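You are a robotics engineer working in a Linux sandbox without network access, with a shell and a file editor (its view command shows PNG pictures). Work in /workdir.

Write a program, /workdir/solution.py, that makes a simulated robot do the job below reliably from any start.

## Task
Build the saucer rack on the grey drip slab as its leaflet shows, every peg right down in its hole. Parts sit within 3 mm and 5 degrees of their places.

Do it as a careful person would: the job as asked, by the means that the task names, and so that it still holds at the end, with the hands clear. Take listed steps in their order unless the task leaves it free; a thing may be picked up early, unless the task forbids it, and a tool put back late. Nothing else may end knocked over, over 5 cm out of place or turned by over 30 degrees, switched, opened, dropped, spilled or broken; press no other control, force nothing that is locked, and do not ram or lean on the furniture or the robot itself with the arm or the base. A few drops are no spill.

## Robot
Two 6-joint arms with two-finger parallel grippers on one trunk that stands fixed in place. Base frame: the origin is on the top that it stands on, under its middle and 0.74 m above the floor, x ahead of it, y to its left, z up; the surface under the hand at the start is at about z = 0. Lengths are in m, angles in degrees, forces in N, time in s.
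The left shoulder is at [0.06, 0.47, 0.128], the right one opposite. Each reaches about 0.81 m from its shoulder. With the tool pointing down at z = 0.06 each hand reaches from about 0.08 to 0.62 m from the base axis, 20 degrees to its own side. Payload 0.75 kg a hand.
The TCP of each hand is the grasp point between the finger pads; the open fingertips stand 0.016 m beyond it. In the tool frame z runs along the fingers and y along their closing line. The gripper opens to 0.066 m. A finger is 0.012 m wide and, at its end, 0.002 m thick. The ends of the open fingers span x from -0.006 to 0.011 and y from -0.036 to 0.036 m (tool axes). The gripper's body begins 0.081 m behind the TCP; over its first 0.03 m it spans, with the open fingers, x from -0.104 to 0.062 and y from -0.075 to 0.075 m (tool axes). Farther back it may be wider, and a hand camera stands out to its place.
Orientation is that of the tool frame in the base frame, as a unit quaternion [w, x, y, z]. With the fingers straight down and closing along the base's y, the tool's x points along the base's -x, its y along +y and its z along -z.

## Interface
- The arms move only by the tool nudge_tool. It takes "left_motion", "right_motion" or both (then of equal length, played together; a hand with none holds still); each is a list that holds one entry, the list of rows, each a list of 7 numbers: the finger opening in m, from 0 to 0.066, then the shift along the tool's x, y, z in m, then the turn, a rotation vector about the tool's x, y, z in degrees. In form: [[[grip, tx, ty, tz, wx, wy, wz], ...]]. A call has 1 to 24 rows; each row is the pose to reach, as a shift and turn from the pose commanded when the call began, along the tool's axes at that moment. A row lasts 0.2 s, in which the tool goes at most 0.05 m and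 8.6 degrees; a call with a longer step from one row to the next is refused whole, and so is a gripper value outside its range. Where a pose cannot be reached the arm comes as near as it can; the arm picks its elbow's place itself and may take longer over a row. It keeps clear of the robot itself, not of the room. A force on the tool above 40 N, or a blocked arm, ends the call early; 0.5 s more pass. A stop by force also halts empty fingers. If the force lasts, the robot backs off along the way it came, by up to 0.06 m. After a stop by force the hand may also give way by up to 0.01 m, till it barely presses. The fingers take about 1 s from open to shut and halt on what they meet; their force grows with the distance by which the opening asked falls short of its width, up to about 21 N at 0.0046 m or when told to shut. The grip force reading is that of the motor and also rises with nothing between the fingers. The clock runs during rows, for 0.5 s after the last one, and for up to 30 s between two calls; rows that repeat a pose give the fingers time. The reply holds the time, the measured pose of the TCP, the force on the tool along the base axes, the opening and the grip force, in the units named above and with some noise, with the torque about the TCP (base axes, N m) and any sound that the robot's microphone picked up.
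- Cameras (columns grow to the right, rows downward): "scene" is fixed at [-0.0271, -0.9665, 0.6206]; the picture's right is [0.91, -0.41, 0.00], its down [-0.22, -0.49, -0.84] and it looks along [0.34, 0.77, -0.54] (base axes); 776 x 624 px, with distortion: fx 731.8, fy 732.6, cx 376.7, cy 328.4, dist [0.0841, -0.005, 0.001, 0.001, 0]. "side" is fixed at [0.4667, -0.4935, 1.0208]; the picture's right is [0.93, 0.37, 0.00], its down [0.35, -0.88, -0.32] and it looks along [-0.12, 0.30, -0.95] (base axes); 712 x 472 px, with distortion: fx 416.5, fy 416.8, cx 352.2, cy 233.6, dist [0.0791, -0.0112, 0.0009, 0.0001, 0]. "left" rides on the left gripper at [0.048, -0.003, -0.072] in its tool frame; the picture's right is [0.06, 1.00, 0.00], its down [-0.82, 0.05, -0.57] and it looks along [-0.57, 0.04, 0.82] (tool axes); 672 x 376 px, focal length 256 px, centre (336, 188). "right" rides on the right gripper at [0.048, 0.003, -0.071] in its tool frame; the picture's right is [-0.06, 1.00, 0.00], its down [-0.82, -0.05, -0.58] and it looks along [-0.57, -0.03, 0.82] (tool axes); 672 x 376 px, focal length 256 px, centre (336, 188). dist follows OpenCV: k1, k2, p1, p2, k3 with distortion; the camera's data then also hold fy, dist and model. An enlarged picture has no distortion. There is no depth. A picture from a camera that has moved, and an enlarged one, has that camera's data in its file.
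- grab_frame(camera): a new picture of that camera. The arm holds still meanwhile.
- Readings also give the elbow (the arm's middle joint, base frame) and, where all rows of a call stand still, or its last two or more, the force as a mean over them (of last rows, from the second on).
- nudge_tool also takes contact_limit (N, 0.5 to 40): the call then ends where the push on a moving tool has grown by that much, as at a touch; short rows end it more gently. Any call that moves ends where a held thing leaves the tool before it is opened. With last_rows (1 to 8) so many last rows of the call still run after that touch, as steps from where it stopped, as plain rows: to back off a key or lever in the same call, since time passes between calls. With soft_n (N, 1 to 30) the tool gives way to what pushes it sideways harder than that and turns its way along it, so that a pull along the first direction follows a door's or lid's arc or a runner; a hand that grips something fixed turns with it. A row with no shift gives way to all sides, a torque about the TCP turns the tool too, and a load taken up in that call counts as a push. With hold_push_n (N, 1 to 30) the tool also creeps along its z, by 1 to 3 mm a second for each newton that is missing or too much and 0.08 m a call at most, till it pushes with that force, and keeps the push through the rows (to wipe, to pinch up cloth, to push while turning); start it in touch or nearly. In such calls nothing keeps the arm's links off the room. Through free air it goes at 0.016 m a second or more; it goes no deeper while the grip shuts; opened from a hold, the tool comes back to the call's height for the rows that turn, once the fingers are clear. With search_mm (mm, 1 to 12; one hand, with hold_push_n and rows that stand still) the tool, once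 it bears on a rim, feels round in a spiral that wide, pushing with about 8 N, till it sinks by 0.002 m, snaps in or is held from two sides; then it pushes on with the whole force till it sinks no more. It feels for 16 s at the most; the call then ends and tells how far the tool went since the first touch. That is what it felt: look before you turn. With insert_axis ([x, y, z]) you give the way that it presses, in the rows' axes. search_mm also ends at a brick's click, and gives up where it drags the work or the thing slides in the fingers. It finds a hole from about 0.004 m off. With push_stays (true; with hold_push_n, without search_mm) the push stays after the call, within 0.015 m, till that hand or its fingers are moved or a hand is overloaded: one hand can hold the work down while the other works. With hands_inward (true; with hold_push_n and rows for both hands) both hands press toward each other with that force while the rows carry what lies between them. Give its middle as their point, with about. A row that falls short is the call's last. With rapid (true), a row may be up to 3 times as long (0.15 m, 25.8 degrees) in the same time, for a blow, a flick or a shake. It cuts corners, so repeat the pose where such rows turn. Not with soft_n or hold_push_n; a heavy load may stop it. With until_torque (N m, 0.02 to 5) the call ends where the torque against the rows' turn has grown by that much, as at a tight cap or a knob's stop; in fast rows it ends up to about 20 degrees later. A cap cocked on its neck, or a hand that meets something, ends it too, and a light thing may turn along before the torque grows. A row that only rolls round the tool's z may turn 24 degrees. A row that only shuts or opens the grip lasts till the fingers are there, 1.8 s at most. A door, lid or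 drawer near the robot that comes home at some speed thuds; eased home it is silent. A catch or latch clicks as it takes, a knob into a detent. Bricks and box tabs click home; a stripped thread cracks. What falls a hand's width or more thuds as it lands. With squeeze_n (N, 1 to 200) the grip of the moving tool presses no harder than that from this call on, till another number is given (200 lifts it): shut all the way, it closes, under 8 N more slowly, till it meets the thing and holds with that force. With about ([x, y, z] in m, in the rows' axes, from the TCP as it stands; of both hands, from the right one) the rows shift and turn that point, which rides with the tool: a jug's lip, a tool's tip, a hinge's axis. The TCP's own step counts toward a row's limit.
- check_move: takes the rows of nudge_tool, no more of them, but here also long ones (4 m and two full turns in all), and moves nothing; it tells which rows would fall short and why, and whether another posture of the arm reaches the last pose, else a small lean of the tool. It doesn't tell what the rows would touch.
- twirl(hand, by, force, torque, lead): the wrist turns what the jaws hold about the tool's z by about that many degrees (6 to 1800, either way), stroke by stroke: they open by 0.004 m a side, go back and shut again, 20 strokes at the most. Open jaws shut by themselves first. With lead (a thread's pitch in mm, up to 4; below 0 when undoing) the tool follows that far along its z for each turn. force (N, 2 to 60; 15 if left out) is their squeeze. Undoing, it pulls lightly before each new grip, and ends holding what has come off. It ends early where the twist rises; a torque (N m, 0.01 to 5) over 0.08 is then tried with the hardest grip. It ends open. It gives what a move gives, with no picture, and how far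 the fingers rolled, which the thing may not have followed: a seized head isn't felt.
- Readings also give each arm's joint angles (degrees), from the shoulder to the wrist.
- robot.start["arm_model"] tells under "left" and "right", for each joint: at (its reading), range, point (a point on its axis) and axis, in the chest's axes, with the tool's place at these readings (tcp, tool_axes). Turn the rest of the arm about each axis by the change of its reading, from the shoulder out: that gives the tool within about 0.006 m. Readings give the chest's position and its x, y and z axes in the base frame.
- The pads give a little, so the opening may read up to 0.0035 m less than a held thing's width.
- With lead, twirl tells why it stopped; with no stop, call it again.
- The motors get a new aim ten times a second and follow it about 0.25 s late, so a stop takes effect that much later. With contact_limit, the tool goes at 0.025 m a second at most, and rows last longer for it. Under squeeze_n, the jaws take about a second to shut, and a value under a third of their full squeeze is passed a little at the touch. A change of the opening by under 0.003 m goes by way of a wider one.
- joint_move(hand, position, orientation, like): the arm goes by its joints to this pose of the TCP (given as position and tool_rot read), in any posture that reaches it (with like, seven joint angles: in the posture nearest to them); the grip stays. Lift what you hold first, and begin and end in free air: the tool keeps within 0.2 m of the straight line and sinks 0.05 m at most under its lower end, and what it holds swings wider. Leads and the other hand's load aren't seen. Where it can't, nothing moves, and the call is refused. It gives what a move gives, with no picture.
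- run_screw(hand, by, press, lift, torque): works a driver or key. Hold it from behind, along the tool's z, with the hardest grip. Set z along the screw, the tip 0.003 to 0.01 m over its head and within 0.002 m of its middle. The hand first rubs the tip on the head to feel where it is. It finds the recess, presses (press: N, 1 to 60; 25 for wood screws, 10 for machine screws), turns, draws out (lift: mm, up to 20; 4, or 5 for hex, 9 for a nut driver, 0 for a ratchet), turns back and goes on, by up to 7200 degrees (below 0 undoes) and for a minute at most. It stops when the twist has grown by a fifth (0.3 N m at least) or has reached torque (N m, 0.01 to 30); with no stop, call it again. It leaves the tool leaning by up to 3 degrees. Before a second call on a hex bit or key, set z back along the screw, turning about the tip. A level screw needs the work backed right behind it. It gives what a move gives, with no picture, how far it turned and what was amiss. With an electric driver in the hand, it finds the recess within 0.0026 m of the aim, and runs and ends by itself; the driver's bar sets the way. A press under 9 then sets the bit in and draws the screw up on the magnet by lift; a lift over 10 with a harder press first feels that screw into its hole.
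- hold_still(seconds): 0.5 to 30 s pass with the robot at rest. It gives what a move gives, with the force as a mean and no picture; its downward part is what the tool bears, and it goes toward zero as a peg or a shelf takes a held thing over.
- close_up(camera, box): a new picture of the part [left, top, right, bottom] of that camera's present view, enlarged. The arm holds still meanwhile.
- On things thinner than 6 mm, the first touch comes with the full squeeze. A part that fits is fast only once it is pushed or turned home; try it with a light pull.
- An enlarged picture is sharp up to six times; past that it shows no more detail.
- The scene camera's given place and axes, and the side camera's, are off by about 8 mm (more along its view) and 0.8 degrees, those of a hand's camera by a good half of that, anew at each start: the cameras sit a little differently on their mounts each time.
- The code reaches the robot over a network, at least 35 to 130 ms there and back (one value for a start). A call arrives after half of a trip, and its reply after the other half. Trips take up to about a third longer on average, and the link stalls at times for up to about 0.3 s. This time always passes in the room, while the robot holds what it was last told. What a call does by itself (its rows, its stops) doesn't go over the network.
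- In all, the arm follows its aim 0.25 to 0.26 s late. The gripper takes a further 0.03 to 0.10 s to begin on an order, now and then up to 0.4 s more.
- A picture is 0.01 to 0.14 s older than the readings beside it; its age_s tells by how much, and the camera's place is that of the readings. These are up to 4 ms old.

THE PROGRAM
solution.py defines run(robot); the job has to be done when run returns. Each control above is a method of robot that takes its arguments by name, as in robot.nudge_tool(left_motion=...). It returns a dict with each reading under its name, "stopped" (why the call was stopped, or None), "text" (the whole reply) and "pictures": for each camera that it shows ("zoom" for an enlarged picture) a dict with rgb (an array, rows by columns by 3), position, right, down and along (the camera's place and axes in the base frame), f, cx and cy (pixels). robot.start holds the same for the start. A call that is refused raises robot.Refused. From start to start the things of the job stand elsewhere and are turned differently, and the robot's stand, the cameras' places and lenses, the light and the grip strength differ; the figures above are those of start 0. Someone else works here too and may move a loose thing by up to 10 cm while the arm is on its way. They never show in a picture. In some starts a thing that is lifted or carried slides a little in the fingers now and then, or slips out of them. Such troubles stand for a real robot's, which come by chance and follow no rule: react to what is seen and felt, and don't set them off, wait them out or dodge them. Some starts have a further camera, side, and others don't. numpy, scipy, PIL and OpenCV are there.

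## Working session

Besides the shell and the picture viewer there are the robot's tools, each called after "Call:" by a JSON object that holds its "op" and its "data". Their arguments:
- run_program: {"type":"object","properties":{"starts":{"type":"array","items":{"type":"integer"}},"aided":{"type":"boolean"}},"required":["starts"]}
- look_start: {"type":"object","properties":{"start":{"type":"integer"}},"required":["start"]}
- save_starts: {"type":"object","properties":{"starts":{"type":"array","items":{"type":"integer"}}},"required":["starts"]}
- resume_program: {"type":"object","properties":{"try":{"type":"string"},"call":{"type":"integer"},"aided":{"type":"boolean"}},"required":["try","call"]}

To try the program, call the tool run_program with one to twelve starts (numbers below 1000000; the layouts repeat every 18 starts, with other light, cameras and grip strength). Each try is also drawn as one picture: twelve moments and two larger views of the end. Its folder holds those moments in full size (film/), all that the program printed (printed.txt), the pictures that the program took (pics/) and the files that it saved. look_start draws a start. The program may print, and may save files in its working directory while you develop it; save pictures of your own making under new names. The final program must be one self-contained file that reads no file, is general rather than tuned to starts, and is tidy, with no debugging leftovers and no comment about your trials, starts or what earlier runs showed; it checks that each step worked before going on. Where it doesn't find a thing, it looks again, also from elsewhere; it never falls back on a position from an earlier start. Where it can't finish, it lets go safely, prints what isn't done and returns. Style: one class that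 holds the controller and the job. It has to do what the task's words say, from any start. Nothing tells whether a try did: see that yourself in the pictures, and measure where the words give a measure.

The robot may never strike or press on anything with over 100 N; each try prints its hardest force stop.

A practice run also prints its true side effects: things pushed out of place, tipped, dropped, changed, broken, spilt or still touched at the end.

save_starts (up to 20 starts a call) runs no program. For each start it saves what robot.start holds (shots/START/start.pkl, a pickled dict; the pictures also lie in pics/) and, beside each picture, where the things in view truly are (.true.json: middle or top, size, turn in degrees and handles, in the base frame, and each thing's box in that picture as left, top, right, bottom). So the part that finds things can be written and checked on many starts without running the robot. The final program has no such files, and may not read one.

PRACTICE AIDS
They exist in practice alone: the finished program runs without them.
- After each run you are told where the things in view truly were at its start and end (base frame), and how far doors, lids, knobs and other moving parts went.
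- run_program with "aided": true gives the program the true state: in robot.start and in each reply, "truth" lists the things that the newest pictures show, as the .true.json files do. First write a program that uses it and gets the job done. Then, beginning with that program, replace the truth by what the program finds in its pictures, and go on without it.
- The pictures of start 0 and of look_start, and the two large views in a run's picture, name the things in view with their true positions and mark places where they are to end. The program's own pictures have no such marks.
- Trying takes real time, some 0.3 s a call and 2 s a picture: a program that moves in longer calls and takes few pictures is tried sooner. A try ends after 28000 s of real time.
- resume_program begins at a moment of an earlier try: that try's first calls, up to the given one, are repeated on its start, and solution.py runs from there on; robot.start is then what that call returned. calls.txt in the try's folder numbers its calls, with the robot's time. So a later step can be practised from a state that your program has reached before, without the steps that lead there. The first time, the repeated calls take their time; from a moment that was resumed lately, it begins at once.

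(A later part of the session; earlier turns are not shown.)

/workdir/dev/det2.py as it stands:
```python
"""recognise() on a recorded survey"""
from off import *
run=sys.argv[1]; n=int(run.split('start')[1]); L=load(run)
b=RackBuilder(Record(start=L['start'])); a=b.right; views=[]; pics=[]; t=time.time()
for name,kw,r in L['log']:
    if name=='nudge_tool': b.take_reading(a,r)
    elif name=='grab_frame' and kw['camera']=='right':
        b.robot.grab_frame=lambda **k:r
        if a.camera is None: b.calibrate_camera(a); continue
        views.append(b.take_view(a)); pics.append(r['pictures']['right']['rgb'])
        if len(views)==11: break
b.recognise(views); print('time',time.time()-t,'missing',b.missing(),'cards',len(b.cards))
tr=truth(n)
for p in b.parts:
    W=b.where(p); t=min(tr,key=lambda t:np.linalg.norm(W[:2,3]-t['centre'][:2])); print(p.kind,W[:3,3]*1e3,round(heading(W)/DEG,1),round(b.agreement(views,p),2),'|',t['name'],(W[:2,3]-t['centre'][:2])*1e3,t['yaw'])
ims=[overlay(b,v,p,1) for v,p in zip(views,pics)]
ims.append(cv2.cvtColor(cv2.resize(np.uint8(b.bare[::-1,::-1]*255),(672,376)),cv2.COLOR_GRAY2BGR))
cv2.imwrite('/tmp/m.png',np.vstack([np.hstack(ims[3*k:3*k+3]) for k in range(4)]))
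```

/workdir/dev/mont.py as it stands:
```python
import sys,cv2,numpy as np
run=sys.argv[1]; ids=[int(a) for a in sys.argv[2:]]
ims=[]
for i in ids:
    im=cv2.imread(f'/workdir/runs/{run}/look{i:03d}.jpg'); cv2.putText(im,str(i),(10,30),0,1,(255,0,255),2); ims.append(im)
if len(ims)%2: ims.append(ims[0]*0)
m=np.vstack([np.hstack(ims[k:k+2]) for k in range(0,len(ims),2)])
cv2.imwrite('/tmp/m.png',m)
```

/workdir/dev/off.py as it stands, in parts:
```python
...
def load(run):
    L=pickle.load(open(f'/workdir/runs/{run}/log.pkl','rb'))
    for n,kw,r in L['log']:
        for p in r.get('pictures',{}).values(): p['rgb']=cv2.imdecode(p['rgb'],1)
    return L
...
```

```bash
cd /workdir/runs && grep -nE "PICK|PLACE|!!|insert|FORGET|NEW|SEARCH|READY|JUMP|try" 009_start33/trace.txt | cut -c1-170 | head -90
```

```text
2:   3.8 c1    SEARCH real 4
15:  44.4 c25     NEW slab#5 in None [308.0 -182.0 0.0 -0.0 -0.0 -90.0]
16:  44.4 c25     NEW pins#6 in slab#5 [308.0 -182.0 0.0 -0.0 -0.0 -90.0]
29:  44.4 c25     NEW holder#7 in None [244.0 50.0 0.0 0.0 0.0 177.5]
30:  44.4 c25     NEW rail#8 in None [404.0 -140.0 0.0 0.0 0.0 97.5]
31:  44.4 c25     NEW rail#9 in None [478.0 134.0 0.0 0.0 0.0 2.5]
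32:  44.4 c25     NEW cup#10 in None [232.0 -416.0 0.0 0.0 0.0 0.0]
33:  44.4 c25     NEW bar#11 in None [478.0 -466.0 0.0 0.0 0.0 12.5]
34:  44.4 c25     NEW bar#12 in None [394.0 -378.0 0.0 0.0 0.0 37.5]
46:  44.4 c25      try tall peg 0.38 [165.0 98.2 47.0 58.2 53.9 -78.6]
47:  44.4 c25      try tall peg 0.48 [157.5 -27.4 86.4 -78.2 -74.9 -67.6]
48:  44.4 c25      try tall peg 0.41 [354.4 77.0 -28.2 14.3 1.9 -117.0]
49:  44.4 c25      try tall peg 0.48 [336.0 55.3 99.0 -145.7 -90.3 -14.7]
50:  44.4 c25      try tall peg 0.85 [295.7 67.7 3.8 -0.3 -0.7 -104.6]
51:  44.4 c25      try tall peg 0.76 [295.0 67.0 115.8 -141.9 -109.7 -1.7]
52:  44.4 c25      try tall peg 0.70 [204.7 30.2 14.1 1.4 0.9 -90.1]
53:  44.4 c25      try tall peg 0.84 [204.3 27.7 116.6 -126.7 -126.5 -1.7]
54:  44.4 c25      try tall peg 0.55 [293.3 23.0 -35.1 -0.2 -1.0 -106.5]
55:  44.4 c25      try tall peg 0.59 [292.5 24.2 74.7 143.7 107.2 -0.5]
56:  44.4 c25      try tall peg 0.96 [251.4 70.7 74.5 -117.8 136.0 -0.3]
57:  44.4 c25      try tall peg 0.75 [252.5 70.8 -36.1 -0.6 -0.4 81.8]
58:  44.4 c25     NEW tall peg#13 in None [251.4 70.7 74.5 -117.8 136.0 -0.3]
59:  44.4 c25      try tall peg 0.38 [165.0 98.2 47.0 58.2 53.9 -78.6]
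60:  44.4 c25      try tall peg 0.48 [157.5 -27.4 86.4 -78.2 -74.9 -67.6]
61:  44.4 c25      try tall peg 0.41 [354.4 77.0 -28.2 14.3 1.9 -117.0]
62:  44.4 c25      try tall peg 0.48 [336.0 55.3 99.0 -145.7 -90.3 -14.7]
63:  44.4 c25      try tall peg 0.85 [295.7 67.7 3.8 -0.3 -0.7 -104.6]
64:  44.4 c25      try tall peg 0.76 [295.0 67.0 115.8 -141.9 -109.7 -1.7]
65:  44.4 c25      try tall peg 0.70 [204.7 30.2 14.1 1.4 0.9 -90.1]
66:  44.4 c25      try tall peg 0.84 [204.3 27.7 116.6 -126.7 -126.5 -1.7]
67:  44.4 c25      try tall peg 0.55 [293.3 23.0 -35.1 -0.2 -1.0 -106.5]
68:  44.4 c25      try tall peg 0.59 [292.5 24.2 74.7 143.7 107.2 -0.5]
69:  44.4 c25      try tall peg 0.52 [339.7 22.7 20.7 12.0 1.9 -143.8]
70:  44.4 c25      try tall peg 0.46 [324.5 14.3 133.9 -168.9 -54.6 -14.0]
71:  44.4 c25     NEW tall peg#14 in None [295.7 67.7 3.8 -0.3 -0.7 -104.6]
72:  44.4 c25      try tall peg 0.38 [165.0 98.2 47.0 58.2 53.9 -78.6]
73:  44.4 c25      try tall peg 0.48 [157.5 -27.4 86.4 -78.2 -74.9 -67.6]
74:  44.4 c25      try tall peg 0.41 [354.4 77.0 -28.2 14.3 1.9 -117.0]
75:  44.4 c25      try tall peg 0.48 [336.0 55.3 99.0 -145.7 -90.3 -14.7]
76:  44.4 c25      try tall peg 0.70 [204.7 30.2 14.1 1.4 0.9 -90.1]
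77:  44.4 c25      try tall peg 0.84 [204.3 27.7 116.6 -126.7 -126.5 -1.7]
78:  44.4 c25      try tall peg 0.52 [339.7 22.7 20.7 12.0 1.9 -143.8]
79:  44.4 c25      try tall peg 0.46 [324.5 14.3 133.9 -168.9 -54.6 -14.0]
80:  44.4 c25      try tall peg 0.72 [207.2 73.8 114.7 -124.7 129.8 -0.7]
81:  44.4 c25      try tall peg 0.85 [207.8 73.4 4.1 -0.4 0.0 87.7]
82:  44.4 c25      try tall peg 0.54 [293.5 23.4 -34.5 0.5 -0.8 -130.4]
83:  44.4 c25      try tall peg 0.60 [292.5 24.1 74.8 162.7 75.2 -0.2]
84:  44.4 c25     NEW tall peg#15 in None [207.8 73.4 4.1 -0.4 0.0 87.7]
85:  44.4 c25      try tall peg 0.38 [165.0 98.2 47.0 58.2 53.9 -78.6]
86:  44.4 c25      try tall peg 0.48 [157.5 -27.4 86.4 -78.2 -74.9 -67.6]
87:  44.4 c25      try tall peg 0.41 [354.4 77.0 -28.2 14.3 1.9 -117.0]
88:  44.4 c25      try tall peg 0.48 [336.0 55.3 99.0 -145.7 -90.3 -14.7]
89:  44.4 c25      try tall peg 0.84 [204.3 27.7 116.4 -108.5 142.4 1.7]
90:  44.4 c25      try tall peg 0.85 [204.2 27.4 4.1 -1.1 1.2 74.6]
91:  44.4 c25      try tall peg 0.52 [339.7 22.7 20.7 12.0 1.9 -143.8]
92:  44.4 c25      try tall peg 0.46 [324.5 14.3 133.9 -168.9 -54.6 -14.0]
93:  44.4 c25      try tall peg 0.54 [293.5 23.4 -34.5 0.5 -0.8 -130.4]
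94:  44.4 c25      try tall peg 0.60 [292.5 24.1 74.8 162.7 75.2 -0.2]
95:  44.4 c25      try tall peg 0.54 [248.3 26.8 -34.2 -0.2 0.1 -114.2]
96:  44.4 c25      try tall peg 0.62 [248.6 26.9 74.9 151.1 97.7 -0.2]
97:  44.4 c25     NEW tall peg#16 in None [204.2 27.4 4.1 -1.1 1.2 74.6]
98:  44.4 c25      try short peg 0.71 [164.1 80.6 71.0 81.5 76.3 -64.8]
99:  44.4 c25      try short peg 0.71 [160.1 13.5 52.0 -59.5 -56.4 -79.1]
100:  44.4 c25      try short peg 0.69 [341.0 69.7 9.1 6.1 4.9 -116.5]
101:  44.4 c25      try short peg 0.69 [338.5 62.3 78.4 -149.5 -92.2 -7.8]
102:  44.4 c25      try short peg 0.51 [337.3 21.2 47.9 11.5 1.2 -143.7]
103:  44.4 c25      try short peg 0.51 [327.5 16.9 117.1 -169.9 -55.1 -13.6]
104:  44.4 c25      try short peg 0.97 [292.8 23.2 4.8 -0.1 -1.0 -130.4]
105:  44.4 c25      try short peg 0.97 [292.5 24.2 74.8 162.7 75.2 -0.2]
106:  44.4 c25      try short peg 0.97 [248.6 26.8 4.9 -0.1 -0.1 -113.9]
107:  44.4 c25      try short peg 0.97 [248.6 26.9 74.9 150.8 98.2 -0.1]
108:  44.4 c25      try short peg 0.75 [555.6 -326.7 67.0 -68.2 60.6 77.1]
109:  44.4 c25      try short peg 0.74 [548.1 -257.7 76.1 79.5 -71.8 70.2]
110:  44.4 c25     NEW short peg#17 in None [292.8 23.2 4.8 -0.1 -1.0 -130.4]
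111:  44.4 c25      try short peg 0.71 [164.1 80.6 71.0 81.5 76.3 -64.8]
112:  44.4 c25      try short peg 0.71 [160.1 13.5 52.0 -59.5 -56.4 -79.1]
113:  44.4 c25      try short peg 0.69 [341.0 69.7 9.1 6.1 4.9 -116.5]
114:  44.4 c25      try short peg 0.69 [338.5 62.3 78.4 -149.5 -92.2 -7.8]
115:  44.4 c25      try short peg 0.51 [337.3 21.2 47.9 11.5 1.2 -143.7]
116:  44.4 c25      try short peg 0.51 [327.5 16.9 117.1 -169.9 -55.1 -13.6]
117:  44.4 c25      try short peg 0.97 [248.6 26.8 4.9 -0.1 -0.1 -113.9]
118:  44.4 c25      try short peg 0.97 [248.6 26.9 74.9 150.8 98.2 -0.1]
119:  44.4 c25      try short peg 0.75 [555.6 -326.7 67.0 -68.2 60.6 77.1]
120:  44.4 c25      try short peg 0.74 [548.1 -257.7 76.1 79.5 -71.8 70.2]
121:  44.4 c25      try short peg 0.64 [554.5 -338.0 49.7 -60.6 0.6 154.1]
122:  44.4 c25      try short peg 0.59 [508.0 -331.3 100.9 -166.1 22.3 -65.5]
123:  44.4 c25     NEW short peg#18 in None [248.6 26.8 4.9 -0.1 -0.1 -113.9]
124:  44.4 c25      try short peg 0.71 [164.1 80.6 71.0 81.5 76.3 -64.8]
125:  44.4 c25      try short peg 0.71 [160.1 13.5 52.0 -59.5 -56.4 -79.1]
126:  44.4 c25      try short peg 0.69 [341.0 69.7 9.1 6.1 4.9 -116.5]
```

```bash
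cd /workdir/dev && python3 - <<'EOF'
import pickle
for n in range(18):
    s=pickle.load(open(f'/workdir/shots/{n}/start.pkl','rb')); print(n,s['left_position'],s['left_joint angles'],s['right_position'],s['right_joint angles'])
EOF
sed -n 17,45p ../runs/009_start33/trace.txt | cut -c1-260; OMP_NUM_THREADS=1 python3 det2.py 009_start33 | cut -c1-120
```

```text
0 [0.2868, 0.0173, 0.2079] [63.4, 34.4, 0.0, 43.0, 0.0, 104.0, 62.8] [0.2735, -0.2254, 0.3251] [48.9, -3.0, 0.0, 74.8, -0.1, 109.4, 48.7]
1 [0.3495, 0.043, 0.2077] [55.8, 37.8, 0.0, 36.9, 0.1, 106.6, 55.4] [0.3548, -0.3457, 0.2984] [22.9, -5.4, 0.0, 82.7, 0.0, 103.9, 22.6]
2 [0.2875, 0.0004, 0.2074] [64.1, 40.5, 0.0, 32.0, 0.1, 108.8, 63.6] [0.3277, -0.3808, 0.2967] [18.5, -12.6, 0.0, 90.6, 0.0, 103.1, 18.4]
3 [0.3507, 0.0324, 0.2069] [56.4, 42.9, 0.0, 27.7, 0.1, 110.9, 56.0] [0.2776, -0.22, 0.3124] [49.0, -2.5, 0.0, 76.6, 0.0, 107.0, 48.7]
4 [0.2865, 0.0186, 0.2081] [63.3, 33.8, 0.0, 43.9, 0.1, 103.6, 62.7] [0.309, -0.2826, 0.2986] [37.0, -7.0, 0.0, 84.5, 0.0, 103.6, 36.8]
5 [0.3958, 0.469, 0.2577] [0.3, -3.5, 0.0, 88.5, -0.1, 96.2, -0.2] [0.3286, -0.4694, 0.2654] [0.2, -16.1, 0.0, 99.9, -0.1, 97.3, -0.1]
6 [0.2874, -0.0007, 0.2078] [64.2, 41.0, 0.0, 31.0, 0.1, 109.3, 63.7] [0.2843, -0.308, 0.3244] [35.9, -12.4, 0.0, 84.9, 0.0, 108.5, 35.8]
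7 [0.3961, 0.4685, 0.2749] [0.3, -3.1, 0.0, 84.7, 0.0, 99.5, 0.2] [0.3385, -0.3235, 0.2828] [27.7, -7.0, 0.0, 87.5, 0.1, 100.6, 27.4]
8 [0.2872, -0.0118, 0.2068] [64.7, 50.0, 0.0, 14.0, 0.1, 117.4, 64.2] [0.3527, -0.2843, 0.2831] [32.4, -0.8, 0.0, 80.5, 0.0, 101.5, 32.3]
9 [0.3505, 0.0324, 0.2077] [56.4, 42.6, 0.0, 28.2, 0.1, 110.6, 55.9] [0.3721, -0.3569, 0.295] [20.0, -3.2, 0.0, 80.9, 0.0, 103.4, 19.8]
10 [0.3508, 0.034, 0.2105] [56.3, 41.5, 0.0, 29.6, 0.0, 109.8, 55.9] [0.3737, -0.3092, 0.2457] [27.1, -0.5, 0.0, 87.2, 0.0, 94.4, 27.0]
11 [0.3511, 0.031, 0.2078] [56.4, 43.1, 0.0, 27.2, 0.1, 110.9, 55.9] [0.3476, -0.2308, 0.2108] [39.7, 3.6, 0.0, 88.9, 0.1, 88.6, 39.4]
12 [0.3501, 0.0376, 0.207] [56.2, 40.1, 0.0, 33.0, 0.0, 108.4, 55.6] [0.3035, -0.2878, 0.3329] [36.8, -6.5, 0.0, 77.1, 0.0, 110.6, 36.5]
13 [0.3902, 0.6199, 0.2007] [-24.3, 1.9, 0.0, 93.1, -0.1, 86.6, -24.1] [0.2842, -0.2104, 0.2882] [49.1, -1.3, 0.0, 80.0, 0.1, 102.4, 48.8]
14 [0.2867, 0.0099, 0.2077] [63.7, 36.8, 0.0, 38.8, 0.1, 105.8, 63.3] [0.3486, -0.2836, 0.2696] [32.8, -1.8, 0.0, 84.2, 0.0, 98.7, 32.6]
15 [0.3496, 0.0463, 0.229] [55.6, 40.0, 0.0, 28.6, 0.0, 112.8, 55.2] [0.3667, -0.1985, 0.2097] [41.5, 10.6, 0.0, 79.9, 0.0, 90.7, 41.2]
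16 [0.2878, -0.0053, 0.211] [64.4, 43.1, 0.0, 26.5, 0.0, 111.1, 63.9] [0.285, -0.3649, 0.2925] [25.0, -19.1, 0.0, 97.3, 0.0, 102.8, 25.0]
17 [0.2879, -0.011, 0.2074] [64.7, 48.8, 0.0, 16.3, 0.0, 116.3, 64.2] [0.2793, -0.391, 0.2737] [19.8, -22.6, 0.0, 103.9, -0.1, 99.7, 20.2]
  44.4 c25       look1  slab#5 0.99/81 d[2.2 -0.3 6.9]; pins#6 0.96/80 d[2.2 -0.3 6.9]
  44.4 c25       look1  
  44.4 c25       look2  slab#5 0.98/58 d[-1.3 -2.6 -1.1]; pins#6 0.95/60 d[-1.3 -2.6 -1.1]
  44.4 c25       look3  
  44.4 c25       look4  
  44.4 c25       look5  
  44.4 c25       look6  
  44.4 c25       look7  
  44.4 c25       look8  
  44.4 c25       look9  
  44.4 c25       look10  
  44.4 c25       look11  
  44.4 c25     NEW holder#7 in None [244.0 50.0 0.0 0.0 0.0 177.5]
  44.4 c25     NEW rail#8 in None [404.0 -140.0 0.0 0.0 0.0 97.5]
  44.4 c25     NEW rail#9 in None [478.0 134.0 0.0 0.0 0.0 2.5]
  44.4 c25     NEW cup#10 in None [232.0 -416.0 0.0 0.0 0.0 0.0]
  44.4 c25     NEW bar#11 in None [478.0 -466.0 0.0 0.0 0.0 12.5]
  44.4 c25     NEW bar#12 in None [394.0 -378.0 0.0 0.0 0.0 37.5]
  44.4 c25       look1  holder#7 0.70/30 d[20.7 0.9 0.1]; rail#8 1.00/70 d[2.1 1.7 0.2]; cup#10 1.00/72 d[-0.2 3.1 -0.0]; bar#12 0.64/22 d[0.3 -2.1 0.1]
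  44.4 c25       look2  rail#9 0.95/96 d[0.0 -1.6 -0.4]; bar#12 0.63/38 d[0.4 2.8 -0.6]
  44.4 c25       look3  
  44.4 c25       look4  
  44.4 c25       look5  
  44.4 c25       look6  
  44.4 c25       look7  
  44.4 c25       look8  
  44.4 c25       look9  
  44.4 c25       look10  
  44.4 c25       look11  holder#7 0.35/20 d[-0.0 0.2 -0.3]
time 54.1746141910553 missing [] cards 2
slab [ 269.26 -194.34    0.04] -89.8 0.98 | drip slab [-11.74   5.66] -90.0
pins [ 269.26 -194.34    0.04] -89.8 0.97 | drip slab [-11.74   5.66] -90.0
holder [228.8   49.95  -0.  ] 176.5 0.68 | tall peg [  8.8  -18.05] 86.0
rail [ 406.24 -140.08   -0.01] 96.1 0.97 | peg rail [-11.76   5.92] -84.0
rail [484.66 131.18  -0.01] 1.4 0.86 | peg rail [-13.34   6.18] -179.0
cup [ 232.44 -413.13    0.02] -0.0 1.0 | teaspoon holder [-10.56   5.87] -168.0
bar [ 478.92 -468.55   -0.01] 12.8 0.75 | handle bar [-11.08   6.45] -167.0
bar [ 395.13 -379.43   -0.03] 37.6 0.75 | handle bar [-10.87   5.57] -142.0
tall peg [251.36  70.46  74.96] -98.2 0.96 | short peg [-12.64   5.46] 86.0
tall peg [295.44  67.53   4.73] -104.6 0.86 | tall peg [-12.56   5.53] 86.0
tall peg [207.65  73.4    4.62] 87.7 0.85 | tall peg [-12.35   5.4 ] 86.0
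tall peg [204.59  28.51   4.39] 74.6 0.83 | tall peg [-12.41   4.51] 86.0
short peg [292.7   23.16   5.23] -130.4 0.95 | short peg [-12.3    5.16] 86.0
short peg [248.83  26.78   5.23] -113.9 0.96 | short peg [-12.17   5.78] 86.0
short peg [ 555.5  -325.92   67.06] 92.7 0.73 | handle bar [149.5   59.08] -142.0
short peg [163.96  80.59  71.58] 85.0 0.7 | short peg [-12.04   9.59] 86.0
short peg [341.85  68.87  11.01] -116.7 0.73 | short peg [-10.15   9.87] 86.0
short peg [336.37  21.87 104.57] 68.6 0.83 | tall peg [-12.63   6.87] 86.0
```

View /tmp/m.png

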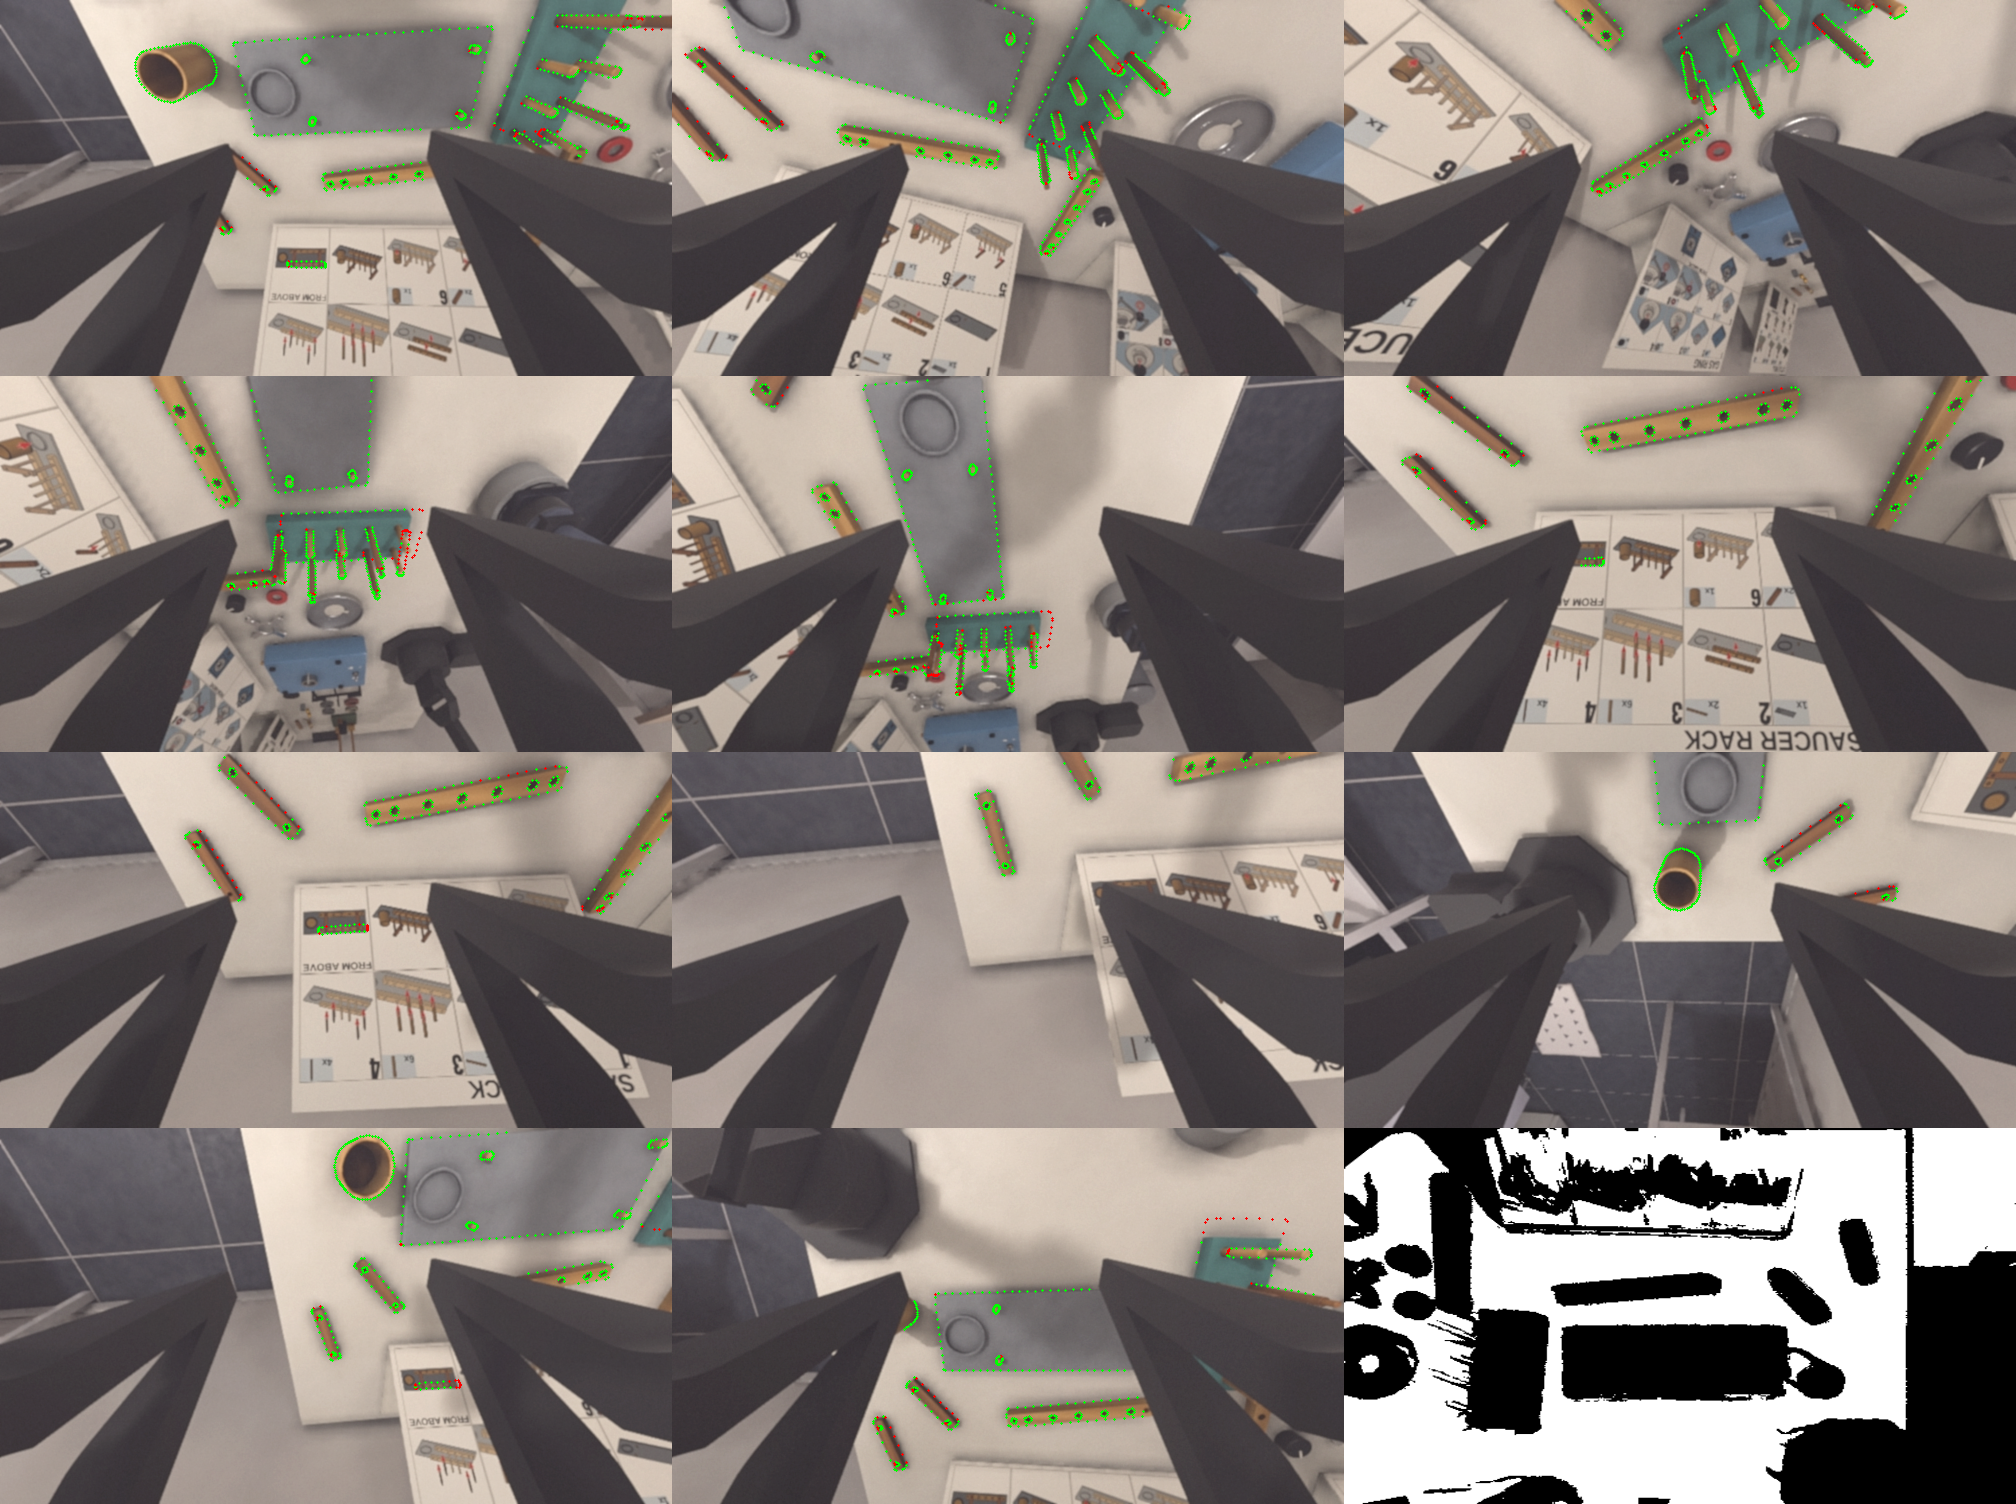

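```bash
cd /workdir/runs && awk '/PICK/{f=1} f' 009_start33/trace.txt | grep -vE " try |  plan" | cut -c1-175 | sed -n 1,135p
```

```text
  44.4 c25   PICK right rail#8 [406.2 -140.1 -0.0] pitch 0 [0.0 0.0 9.0] yaw 0 real 114
  76.2 c26       grip 0.034 gap 34.0 0.1
  82.5 c28       travel right [406.0 -138.1 65.0] err [-1.8 0.9 0.3] gap 34.0
  82.5 c29       look12  slab#5 0.00/16 d[-0.6 -0.3 -0.6]; short peg#21 0.10/20 d[-0.5 0.2 -0.7]
  84.8 c30       go z50 err [0.4 0.9 -0.3] [-0.1 -0.0 0.3] F [0.8 0.2 0.4] gap 34.0
  84.8 c31       look13  slab#5 0.00/17 d[0.2 0.1 -0.3]
  87.0 c32       go z20 err [-1.2 0.5 0.5] [0.2 0.2 0.2] F [1.5 0.3 1.9] gap 34.0
  88.5 c33       go z20 err [0.4 0.4 -0.7] [0.1 -0.2 -0.0] F [-1.6 -2.9 0.1] gap 34.0
  90.1 c34       grip 0.0 gap 21.2 33.3
  92.2 c35       go z54 err [-1.7 -1.5 -8.8] [-0.8 0.9 0.1] F [-0.7 -0.3 -3.1] gap 21.2
  92.2 c36       look14  HELD 0.98/258 d[0.2 0.2 -0.3 0.2 -0.0 -0.0] sd[0.2 0.2 0.3 0.4 0.1 0.2]; slab#5 0.00/19 d[-0.0 -0.0 -0.0]
  92.2 c36        slip gain 0.0 [-0.0 -0.0 -0.0 0.0 0.0 0.0] 
  92.2 c36   PLACE right rail slab#5 [309.2 -158.3 12.0]
  95.2 c37       travel right [309.3 -155.8 80.6] err [-0.4 -1.7 0.4] gap 21.2
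  95.2 c38       look15  HELD 0.95/216 d[-0.0 -0.0 -0.0 -0.1 -0.0 -0.0] sd[0.2 0.2 0.3 0.3 0.1 0.2]; short peg#22 0.47/17 d[0.0 -0.1 0.5]
  95.2 c38        slip gain 0.0 [0.0 0.0 -0.0 0.0 0.0 0.0] 
  97.5 c39       go z62 err [-0.4 -0.4 -0.7] [-0.1 -0.0 0.0] F [0.9 0.7 0.8] gap 21.2
  97.5 c40       look16  HELD 1.00/238 d[0.0 -0.0 -0.0 -0.1 -0.1 0.0] sd[0.2 0.2 0.3 0.3 0.1 0.2]
  97.5 c40        slip gain 0.0 [0.0 -0.0 -0.0 0.0 0.0 0.0] 
  99.7 c41       go z49 err [-0.2 1.0 0.7] [0.1 -0.1 0.1] F [0.9 0.1 1.4] gap 21.2
 101.2 c42       go z49 err [0.2 -0.1 -0.5] [-0.1 -0.0 0.1] F [-0.2 0.1 1.0] gap 21.2
 103.2 c43       PUSH z40 err [-0.1 0.5 -0.2] [-0.1 0.0 -0.1] F [0.0 -0.4 1.0] gap 21.2
 103.2 c44       look17  HELD 1.00/255 d[-0.1 -0.0 0.1 -0.1 0.0 -0.0] sd[0.2 0.2 0.3 0.3 0.1 0.2]
 103.2 c44        slip gain 0.0 [-0.0 -0.0 -0.0 0.0 0.0 0.0] 
 105.3 c45       PUSH z29 err [-0.0 0.4 2.5] [0.1 -0.2 -0.1] F [-0.7 -1.0 8.0] gap 21.2
 105.3 c46       look18  HELD 1.00/262 d[-0.0 -0.0 0.0 -0.1 -0.0 -0.0] sd[0.2 0.2 0.3 0.3 0.1 0.2]
 105.3 c46        slip gain 0.0 [-0.0 0.0 -0.0 0.0 0.0 0.0] 
 105.3 c46     insert True (0, 0) feet [0.0 0.3 -0.4 0.2 0.4 -0.2]
 107.3 c47       grip 0.034 gap 34.4 0.2
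 109.3 c48       go z76 err [0.4 0.0 0.5] [0.1 -0.3 0.2] F [-0.6 0.4 -3.0] gap 34.4
 109.3 c49       look19  short peg#22 0.45/20 d[0.1 -0.2 0.0]
 109.3 c49   RELAY real 170
 116.3 c50       travel right [300.0 -399.6 270.0] err [-2.4 0.4 1.4] gap 34.4
 116.3 c50   READY_LEFT real 174
 117.7 c51       grip 0.066 gap 66.1 0.0
 122.3 c52       travel left [240.0 100.0 270.0] err [-1.7 2.8 -2.8] gap 66.1
 122.3 c54       look20  slab#5 0.81/27 d[17.0 13.3 12.6]; pins#6 0.00/42 d[17.0 13.3 12.6]; holder#7 0.57/30 d[-6.7 18.5 2.0]; rail#8 0.74/82 d[-15.2 -12.6 9.6]; rail#9 0.52/
 125.0 c55       travel left [240.0 100.0 270.0] err [-0.1 -2.2 -1.0] gap 66.1
 128.4 c57       travel left [200.0 60.0 250.0] err [0.7 -1.2 -0.3] gap 66.1
 132.5 c59       travel left [360.0 100.0 250.0] err [0.1 -0.8 -0.3] gap 66.1
 137.2 c61       travel left [300.0 100.0 220.0] err [0.3 1.7 -1.7] gap 66.1
 137.2 c62       look21  slab#5 0.59/79 d[-1.1 -1.7 0.9]; pins#6 0.60/40 d[-1.1 -1.7 0.9]; holder#7 0.57/47 d[1.0 -1.2 3.5]; cup#10 1.00/41 d[-2.3 1.1 -1.4]; bar#11 0.41/34 d[
 137.2 c62       look22  slab#5 0.48/33 d[-0.9 1.5 1.5]; holder#7 0.91/33 d[-1.5 -1.1 2.0]; rail#8 0.98/108 d[0.8 -1.4 1.7]; rail#9 1.00/75 d[1.7 0.8 3.4]; bar#11 0.56/34 d[1.
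 137.2 c62       look23  slab#5 0.72/81 d[2.3 0.1 -0.2]; pins#6 0.53/40 d[2.3 0.1 -0.2]; holder#7 0.59/41 d[0.1 2.4 0.4]; rail#8 0.99/106 d[-2.3 0.1 -0.1]; cup#10 1.00/40 d[0.
 137.2 c62       look24  slab#5 0.15/46 d[-0.0 1.0 0.4]; holder#7 0.38/21 d[-1.0 -0.1 0.8]; short peg#21 0.33/42 d[-0.1 0.8 0.7]
 137.2 c62   PICK left rail#9 [485.3 130.6 0.0] pitch 25 [0.0 0.0 9.0] yaw 0 real 193
 140.4 c63       grip 0.034 gap 34.0 0.1
 144.0 c64       travel left [482.4 130.6 64.8] err [-0.7 -1.8 0.5] gap 34.0
 144.0 c65       look25  
 145.9 c66       go z50 err [-0.8 -1.1 1.4] [-0.2 0.1 0.2] F [0.9 1.0 1.3] gap 34.0
 145.9 c67       look26  
 148.0 c68       go z20 err [0.1 0.2 -1.0] [-0.0 0.0 0.2] F [0.7 -0.8 1.6] gap 34.0
 149.6 c69       grip 0.0 gap 21.4 33.1
 151.7 c70       go z54 err [-0.9 0.3 -6.3] [0.4 0.8 -0.2] F [0.0 -0.5 -3.3] gap 21.4
 151.7 c71       look27  HELD 0.95/296 d[0.4 -0.0 -0.3 -0.1 -0.2 -0.2] sd[0.2 0.3 0.3 0.5 0.1 0.2]
 151.7 c71        slip gain 0.0 [-0.0 0.0 -0.0 0.0 0.0 0.0] 
 151.7 c71   PLACE left rail None [450.0 -40.0 0.0]
 156.9 c72       travel left [449.9 -37.1 54.0] err [3.1 2.1 -2.5] gap 21.4
 156.9 c73       look28  HELD 1.00/296 d[-0.1 0.0 -0.1 0.1 0.1 0.0] sd[0.2 0.2 0.3 0.4 0.1 0.2]; slab#5 0.17/23 d[0.4 0.1 -0.4]
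 156.9 c73        slip gain 0.0 [-0.0 0.0 -0.0 0.0 0.0 0.0] 
 159.1 c74       go z35 err [1.9 0.7 1.9] [0.3 -0.3 0.2] F [6.1 -5.8 0.0] gap 21.4
 159.1 c75       look29  HELD 1.00/297 d[-0.0 0.0 0.0 0.0 0.0 0.0] sd[0.2 0.2 0.3 0.3 0.1 0.2]; slab#5 0.06/16 d[0.1 0.0 0.2]
 159.1 c75        slip gain 0.0 [-0.0 0.0 -0.0 0.0 0.0 0.0] 
 161.3 c76       go z22 err [0.7 -0.5 -3.1] [-0.2 -0.2 -0.1] F [5.5 -3.8 6.4] gap 21.4
 162.8 c77       go z22 err [0.9 -0.2 0.2] [-0.2 -0.3 -0.2] F [5.4 -5.3 -0.8] gap 21.4
 164.4 c78       go z22 err [-0.7 0.3 1.2] [0.1 0.3 -0.1] F [-5.2 4.5 -1.3] gap 21.4
 165.9 c79       go z22 err [-1.6 0.7 -2.8] [0.1 0.5 -0.1] F [7.2 -8.5 -1.0] gap 21.4
 167.4 c80       PUSH z16 err [-0.3 -0.0 3.0] [-0.2 -0.0 0.1] F [-1.8 2.0 4.8] gap 21.2
 167.4 c81       look30  HELD 0.98/297 d[-0.1 -0.0 0.0 0.0 0.3 0.2] sd[0.2 0.2 0.3 0.3 0.1 0.2]
 167.4 c81        slip gain 0.0 [-0.0 -0.0 -0.0 0.0 0.0 0.0] 
 167.4 c81     insert True (0, 0) feet [-0.7 0.0 0.1 0.1 0.0 0.1]
 169.4 c82       grip 0.034 gap 34.4 0.1
 171.3 c83       go z64 err [-0.1 1.0 -4.6] [0.4 0.3 0.1] F [-0.6 -0.5 -3.2] gap 34.4
 171.3 c84       look31  slab#5 0.04/25 d[-0.0 -0.1 -0.2]
 178.2 c86       travel left [300.0 399.4 270.0] err [-3.2 3.8 0.3] gap 34.4
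 178.2 c86   PICK right rail#9 [449.9 -39.7 0.2] pitch 0 [0.0 0.0 9.0] yaw 180 real 234
 184.8 c88       travel right [449.9 -37.8 65.2] err [3.7 -3.6 -13.3] gap 34.4
 184.8 c89       look32  slab#5 0.13/15 d[-0.9 0.1 0.0]
 186.6 c90       go z50 err [1.5 -1.5 -3.8] [-0.6 0.2 -0.3] F [7.9 8.0 -0.6] gap 34.4
 186.6 c91       look33  
 188.7 c92       go z20 err [0.3 -0.8 1.3] [0.1 0.0 -0.2] F [6.5 7.7 0.3] gap 34.4
 190.3 c93       grip 0.0 gap 21.2 32.7
 192.4 c94       go z57 err [0.2 0.7 5.4] [0.1 -0.3 -0.2] F [-1.8 -2.8 -3.3] gap 21.2
 192.4 c95       look34  HELD 0.95/258 d[-0.3 0.2 -0.3 0.1 -0.3 0.2] sd[0.2 0.2 0.3 0.5 0.1 0.2]; slab#5 0.07/15 d[-0.2 -0.1 0.1]
 192.4 c95        slip gain 0.0 [0.0 0.0 -0.0 0.0 0.0 0.0] 
 192.4 c95   PLACE right rail slab#5 [228.9 -158.6 12.0]
 197.3 c96       travel right [229.1 -157.8 83.5] err [-0.1 -1.7 -0.5] gap 21.2
 197.3 c97       look35  HELD 0.95/238 d[-0.1 0.0 0.1 -0.0 0.1 -0.0] sd[0.2 0.2 0.3 0.4 0.1 0.2]
 197.3 c97        slip gain 0.0 [0.0 0.0 0.0 0.0 0.0 0.0] 
 199.4 c98       go z64 err [0.2 0.9 -1.1] [0.0 -0.3 -0.1] F [0.9 1.1 2.3] gap 21.2
 199.4 c99       look36  HELD 0.98/249 d[-0.0 0.0 0.0 0.0 -0.0 0.0] sd[0.2 0.2 0.3 0.3 0.1 0.2]
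 199.4 c99        slip gain 0.0 [0.0 0.0 0.0 0.0 0.0 0.0] 
 201.5 c100      go z51 err [-0.6 0.9 0.3] [0.0 -0.0 0.6] F [-0.3 1.0 0.3] gap 21.2
 203.0 c101      go z51 err [-0.4 0.4 0.2] [-0.0 -0.1 0.4] F [0.6 2.0 -1.0] gap 21.2
 204.6 c102      go z51 err [-0.5 1.0 0.3] [0.1 0.1 -0.1] F [-0.1 1.0 -0.7] gap 21.2
 206.1 c103      go z51 err [0.6 0.2 0.3] [0.0 -0.2 0.1] F [1.3 1.6 -0.7] gap 21.2
 208.1 c104      PUSH z42 err [0.2 0.3 -0.5] [-0.3 0.1 0.2] F [-0.3 0.6 0.9] gap 21.2
 208.1 c105      look37  HELD 0.99/256 d[0.0 -0.0 0.1 -0.1 -0.2 -0.0] sd[0.2 0.2 0.3 0.3 0.1 0.2]
 208.1 c105       slip gain 0.0 [0.0 0.0 0.0 0.0 0.0 0.0] 
 210.3 c106      PUSH z31 err [0.6 -0.1 2.6] [-0.1 -0.1 0.0] F [-1.2 -1.5 10.6] gap 21.2
 210.3 c107      look38  HELD 0.99/256 d[-0.0 0.0 0.1 -0.0 -0.0 -0.0] sd[0.2 0.2 0.3 0.3 0.1 0.2]
 210.3 c107       slip gain 0.0 [0.0 0.0 -0.0 0.0 0.0 0.0] 
 210.3 c107    insert True (0, 0) feet [0.6 -0.2 -0.3 0.5 -0.2 -0.5]
 212.5 c108      grip 0.034 gap 34.4 0.0
 214.4 c109      go z79 err [-0.4 0.1 1.8] [0.3 -0.1 0.2] F [-0.7 0.4 -2.6] gap 34.4
 214.4 c110      look39  
 214.4 c110  PICK right short peg#18 [248.9 26.6 5.1] pitch 0 [0.0 0.0 56.0] yaw 135 real 283
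 217.0 c111      grip 0.022 gap 22.3 0.1
 221.0 c112      travel right [250.4 27.6 117.1] err [1.0 -1.7 -4.0] gap 22.3
 221.0 c113      look40  slab#5 0.00/20 d[-0.2 -0.2 -0.2]
 223.0 c114      go z102 err [0.4 1.3 5.0] [0.2 -0.2 -0.2] F [1.5 4.1 0.4] gap 22.3
 223.0 c115      look41  slab#5 0.00/21 d[-0.2 0.0 0.0]; short peg#22 0.48/29 d[0.1 -0.1 -0.1]
 225.3 c116      go z72 err [0.2 0.3 -3.7] [-0.1 0.1 0.3] F [0.4 -0.3 1.6] gap 22.3
 226.9 c117      go z72 err [0.5 0.9 -1.8] [0.0 0.1 -0.1] F [0.5 1.5 -1.5] gap 22.3
 228.4 c118      go z72 err [-0.0 -0.5 -2.1] [-0.3 0.2 -0.0] F [2.6 7.0 -0.4] gap 22.3
 230.0 c119      go z72 err [0.1 -1.0 -3.0] [-0.2 -0.0 0.0] F [3.1 5.1 -0.6] gap 22.3
 231.7 c120      grip 0.0 gap 8.5 33.2
 233.9 c121      go z104 err [-0.2 0.4 -1.2] [0.2 -0.1 0.1] F [0.4 0.1 -2.5] gap 8.5
 233.9 c122      look42  HELD 1.00/85 d[0.0 0.3 0.2 0.2 -0.1 0.0] sd[0.3 0.2 0.6 0.1 0.3 0.7]; slab#5 0.00/25 d[0.2 -0.1 -0.3]
 233.9 c122       slip gain 0.0 [0.0 0.0 -0.0 0.0 0.0 0.0] 
 233.9 c123      look43 zoom HELD 1.00/232 d[-0.1 -0.0 0.2 -0.1 -0.0 0.0] sd[0.2 0.1 0.4 0.1 0.2 0.7]
 233.9 c123  PLACE right short peg slab#5 [308.9 -118.3 12.0]
 237.7 c124      travel right [289.8 -139.0 128.7] err [-0.1 -0.5 1.3] gap 8.5
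 237.7 c125      look44  HELD 0.92/25 d[-0.3 0.0 -0.1 -0.0 0.2 0.0] sd[0.2 0.2 0.5 0.1 0.3 0.7]
 237.7 c125       slip gain 0.0 [-0.0 0.0 -0.0 0.0 0.0 0.0] 
 237.7 c126      look45 zoom HELD 0.90/63 d[0.1 0.0 0.0 0.0 -0.1 0.0] sd[0.2 0.2 0.5 0.1 0.2 0.7]; slab#5 0.40/68 d[-0.2 0.1 -0.0]
 240.6 c127      go z110 err [-2.1 0.4 -1.2] [0.3 0.3 -0.1] F [-2.9 -3.5 -0.3] gap 8.5
 240.6 c128      look46  HELD 0.97/31 d[-0.0 -0.0 -0.1 -0.0 0.1 -0.0] sd[0.4 0.2 0.5 0.1 0.4 0.7]; slab#5 0.26/70 d[0.3 0.2 -0.3]; holder#7 0.48/23 d[-0.2 0.3 -0.3]
 240.6 c128       slip gain 0.0 [-0.0 0.0 0.0 0.0 0.0 0.0] 
 240.6 c129      look47 zoom HELD 0.89/98 d[0.1 -0.0 -0.2 0.0 0.1 -0.0] sd[0.3 0.1 0.4 0.1 0.4 0.7]
 242.9 c130      go z97 err [-0.9 0.4 0.0] [-0.2 0.5 0.1] F [0.1 0.7 2.0] gap 8.5
 244.4 c131      go z97 err [0.3 -0.1 1.4] [-0.1 -0.2 -0.1] F [3.2 4.7 -0.3] gap 8.5
 246.4 c132      PUSH z88 err [0.2 -0.6 -1.4] [-0.2 -0.3 0.0] F [0.3 0.8 1.7] gap 8.5
 246.4 c133      look48  HELD 1.00/14 d[-0.1 -0.0 0.1 -0.1 0.1 -0.0] sd[0.5 0.2 0.5 0.2 0.6 0.7]; slab#5 0.16/69 d[0.5 0.0 0.1]; holder#7 0.30/23 d[0.0 0.5 -0.0]
 246.4 c133       slip gain 0.0 [-0.0 0.0 0.0 0.0 0.0 0.0] 
```

```bash
cd /workdir/runs && awk '/PICK/{f=1} f' 009_start33/trace.txt | grep -E "PICK|PLACE|!!|insert|FORGET|NEW|SEARCH|READY|JUMP|ASIDE" | cut -c1-175 | sed -n 12,62p
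```

```text
 233.9 c123  PLACE right short peg slab#5 [308.9 -118.3 12.0]
 248.8 c137    insert True (0, 0) feet [0.6 -0.0 -0.1]
 253.0 c140  PICK right short peg#17 [292.9 23.8 5.3] pitch 0 [0.0 0.0 63.0] yaw -150 real 332
 266.5 c149  PLACE right short peg slab#5 [308.9 -158.4 12.0]
 286.5 c165    insert True (0, 0) feet [1.1 0.6 -0.4]
 290.7 c168  PICK right short peg#22 [336.3 21.1 103.7] pitch 10 [0.0 0.0 56.0] yaw 0 real 374
 305.4 c177       slip gain 64.6 [0.0 0.0 -12.0 -0.0 -10.0 0.0] JUMP
 305.4 c178  PLACE right short peg slab#5 [309.0 -198.4 12.0]
 310.3 c180       slip gain 12.9 [-2.0 -0.0 5.0 0.0 14.0 -0.0] JUMP
 325.6 c190    !! insert the short peg cannot be made out in the fingers
 331.6 c193  PUT_ASIDE real 437
 331.6 c193  PLACE right short peg holder#7 [315.7 22.5 6.1]
 349.9 c208       slip gain 5.1 [0.0 -0.0 0.0 -0.0 2.0 0.0] JUMP
 349.9 c209    insert False (0, 0) feet [-0.5 2.8 14.4]
 368.6 c225    insert False (0, 0) feet [1.0 1.8 16.0]
 387.0 c241    insert False (0.9, 0) feet [3.4 1.0 15.9]
 404.2 c257    insert False (-0.9, 0) feet [-0.1 1.3 16.0]
 416.7 c270    insert False (0, 0.9) feet [1.6 4.8 16.0]
 435.2 c286    insert False (0, -0.9) feet [1.6 2.5 16.6]
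 438.1 c289    !! place the short peg does not go into its place
 444.3 c292  PUT_ASIDE real 599
 444.3 c292  PLACE right short peg holder#7 [315.9 22.5 6.1]
 459.6 c305    insert False (0, 0) feet [1.2 2.9 16.4]
 472.0 c318    insert False (0, 0) feet [1.4 2.7 16.5]
 489.5 c334    insert False (0.9, 0) feet [2.8 3.3 16.5]
 506.7 c350    insert False (-0.9, 0) feet [0.1 3.1 16.6]
 520.7 c364    insert False (0, 0.9) feet [1.2 3.5 16.7]
 537.8 c380    insert False (0, -0.9) feet [1.3 1.6 16.6]
 540.6 c383    !! place the short peg does not go into its place
 546.7 c386  PUT_ASIDE real 742
 546.7 c386  PLACE right short peg holder#7 [316.1 22.8 6.1]
 551.9 c388       slip gain 21.2 [-0.0 -0.0 15.0 0.0 -8.0 -0.0] JUMP
 566.3 c402    insert False (0, 0) feet [2.0 4.7 10.9]
 580.7 c414       slip gain 9.4 [-0.0 -0.0 3.0 0.0 -1.0 0.0] JUMP
 583.5 c417       slip gain 13.2 [-0.0 -0.0 7.0 0.0 0.0 0.0] JUMP
 583.5 c418    insert False (0, 0) feet [3.3 6.0 10.5]
 590.9 c423       slip gain 6.3 [-0.0 -0.0 14.0 0.0 -5.0 0.0] JUMP
 601.0 c434    insert False (0.9, 0) feet [1.2 5.2 12.4]
 615.6 c448    insert False (-0.9, 0) feet [-0.5 0.4 13.8]
 621.6 c453       slip gain 20.4 [-0.0 -0.0 18.0 0.0 -2.0 0.0] JUMP
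 631.5 c464    insert False (0, 0.9) feet [1.5 4.1 11.6]
 637.5 c469       slip gain 20.4 [-0.0 -0.0 13.0 0.0 -2.0 0.0] JUMP
 647.5 c480    insert False (0, -0.9) feet [1.3 4.1 11.1]
 650.4 c483    !! place the short peg does not go into its place
 656.7 c486  PUT_ASIDE real 892
 656.7 c486  PLACE right short peg holder#7 [316.1 22.8 6.1]
 660.2 c488       slip gain 17.5 [-0.0 -0.0 23.0 0.0 -6.0 0.0] JUMP
 663.2 c491       slip gain 26.2 [-2.0 -0.0 22.0 0.0 -13.0 0.0] JUMP
 673.3 c498       slip gain 29.3 [2.0 -0.0 -24.0 -0.0 1.0 -0.0] JUMP
 673.3 c499    insert False (0, 0) feet [19.2 -9.5 48.1]
 691.4 c514       slip gain 16.8 [2.0 0.0 -0.0 -0.0 -1.0 0.0] JUMP
```

```bash
cd /workdir/dev && python3 mont.py 009_start33 12 44 46 20
```

```text
(no output)
```

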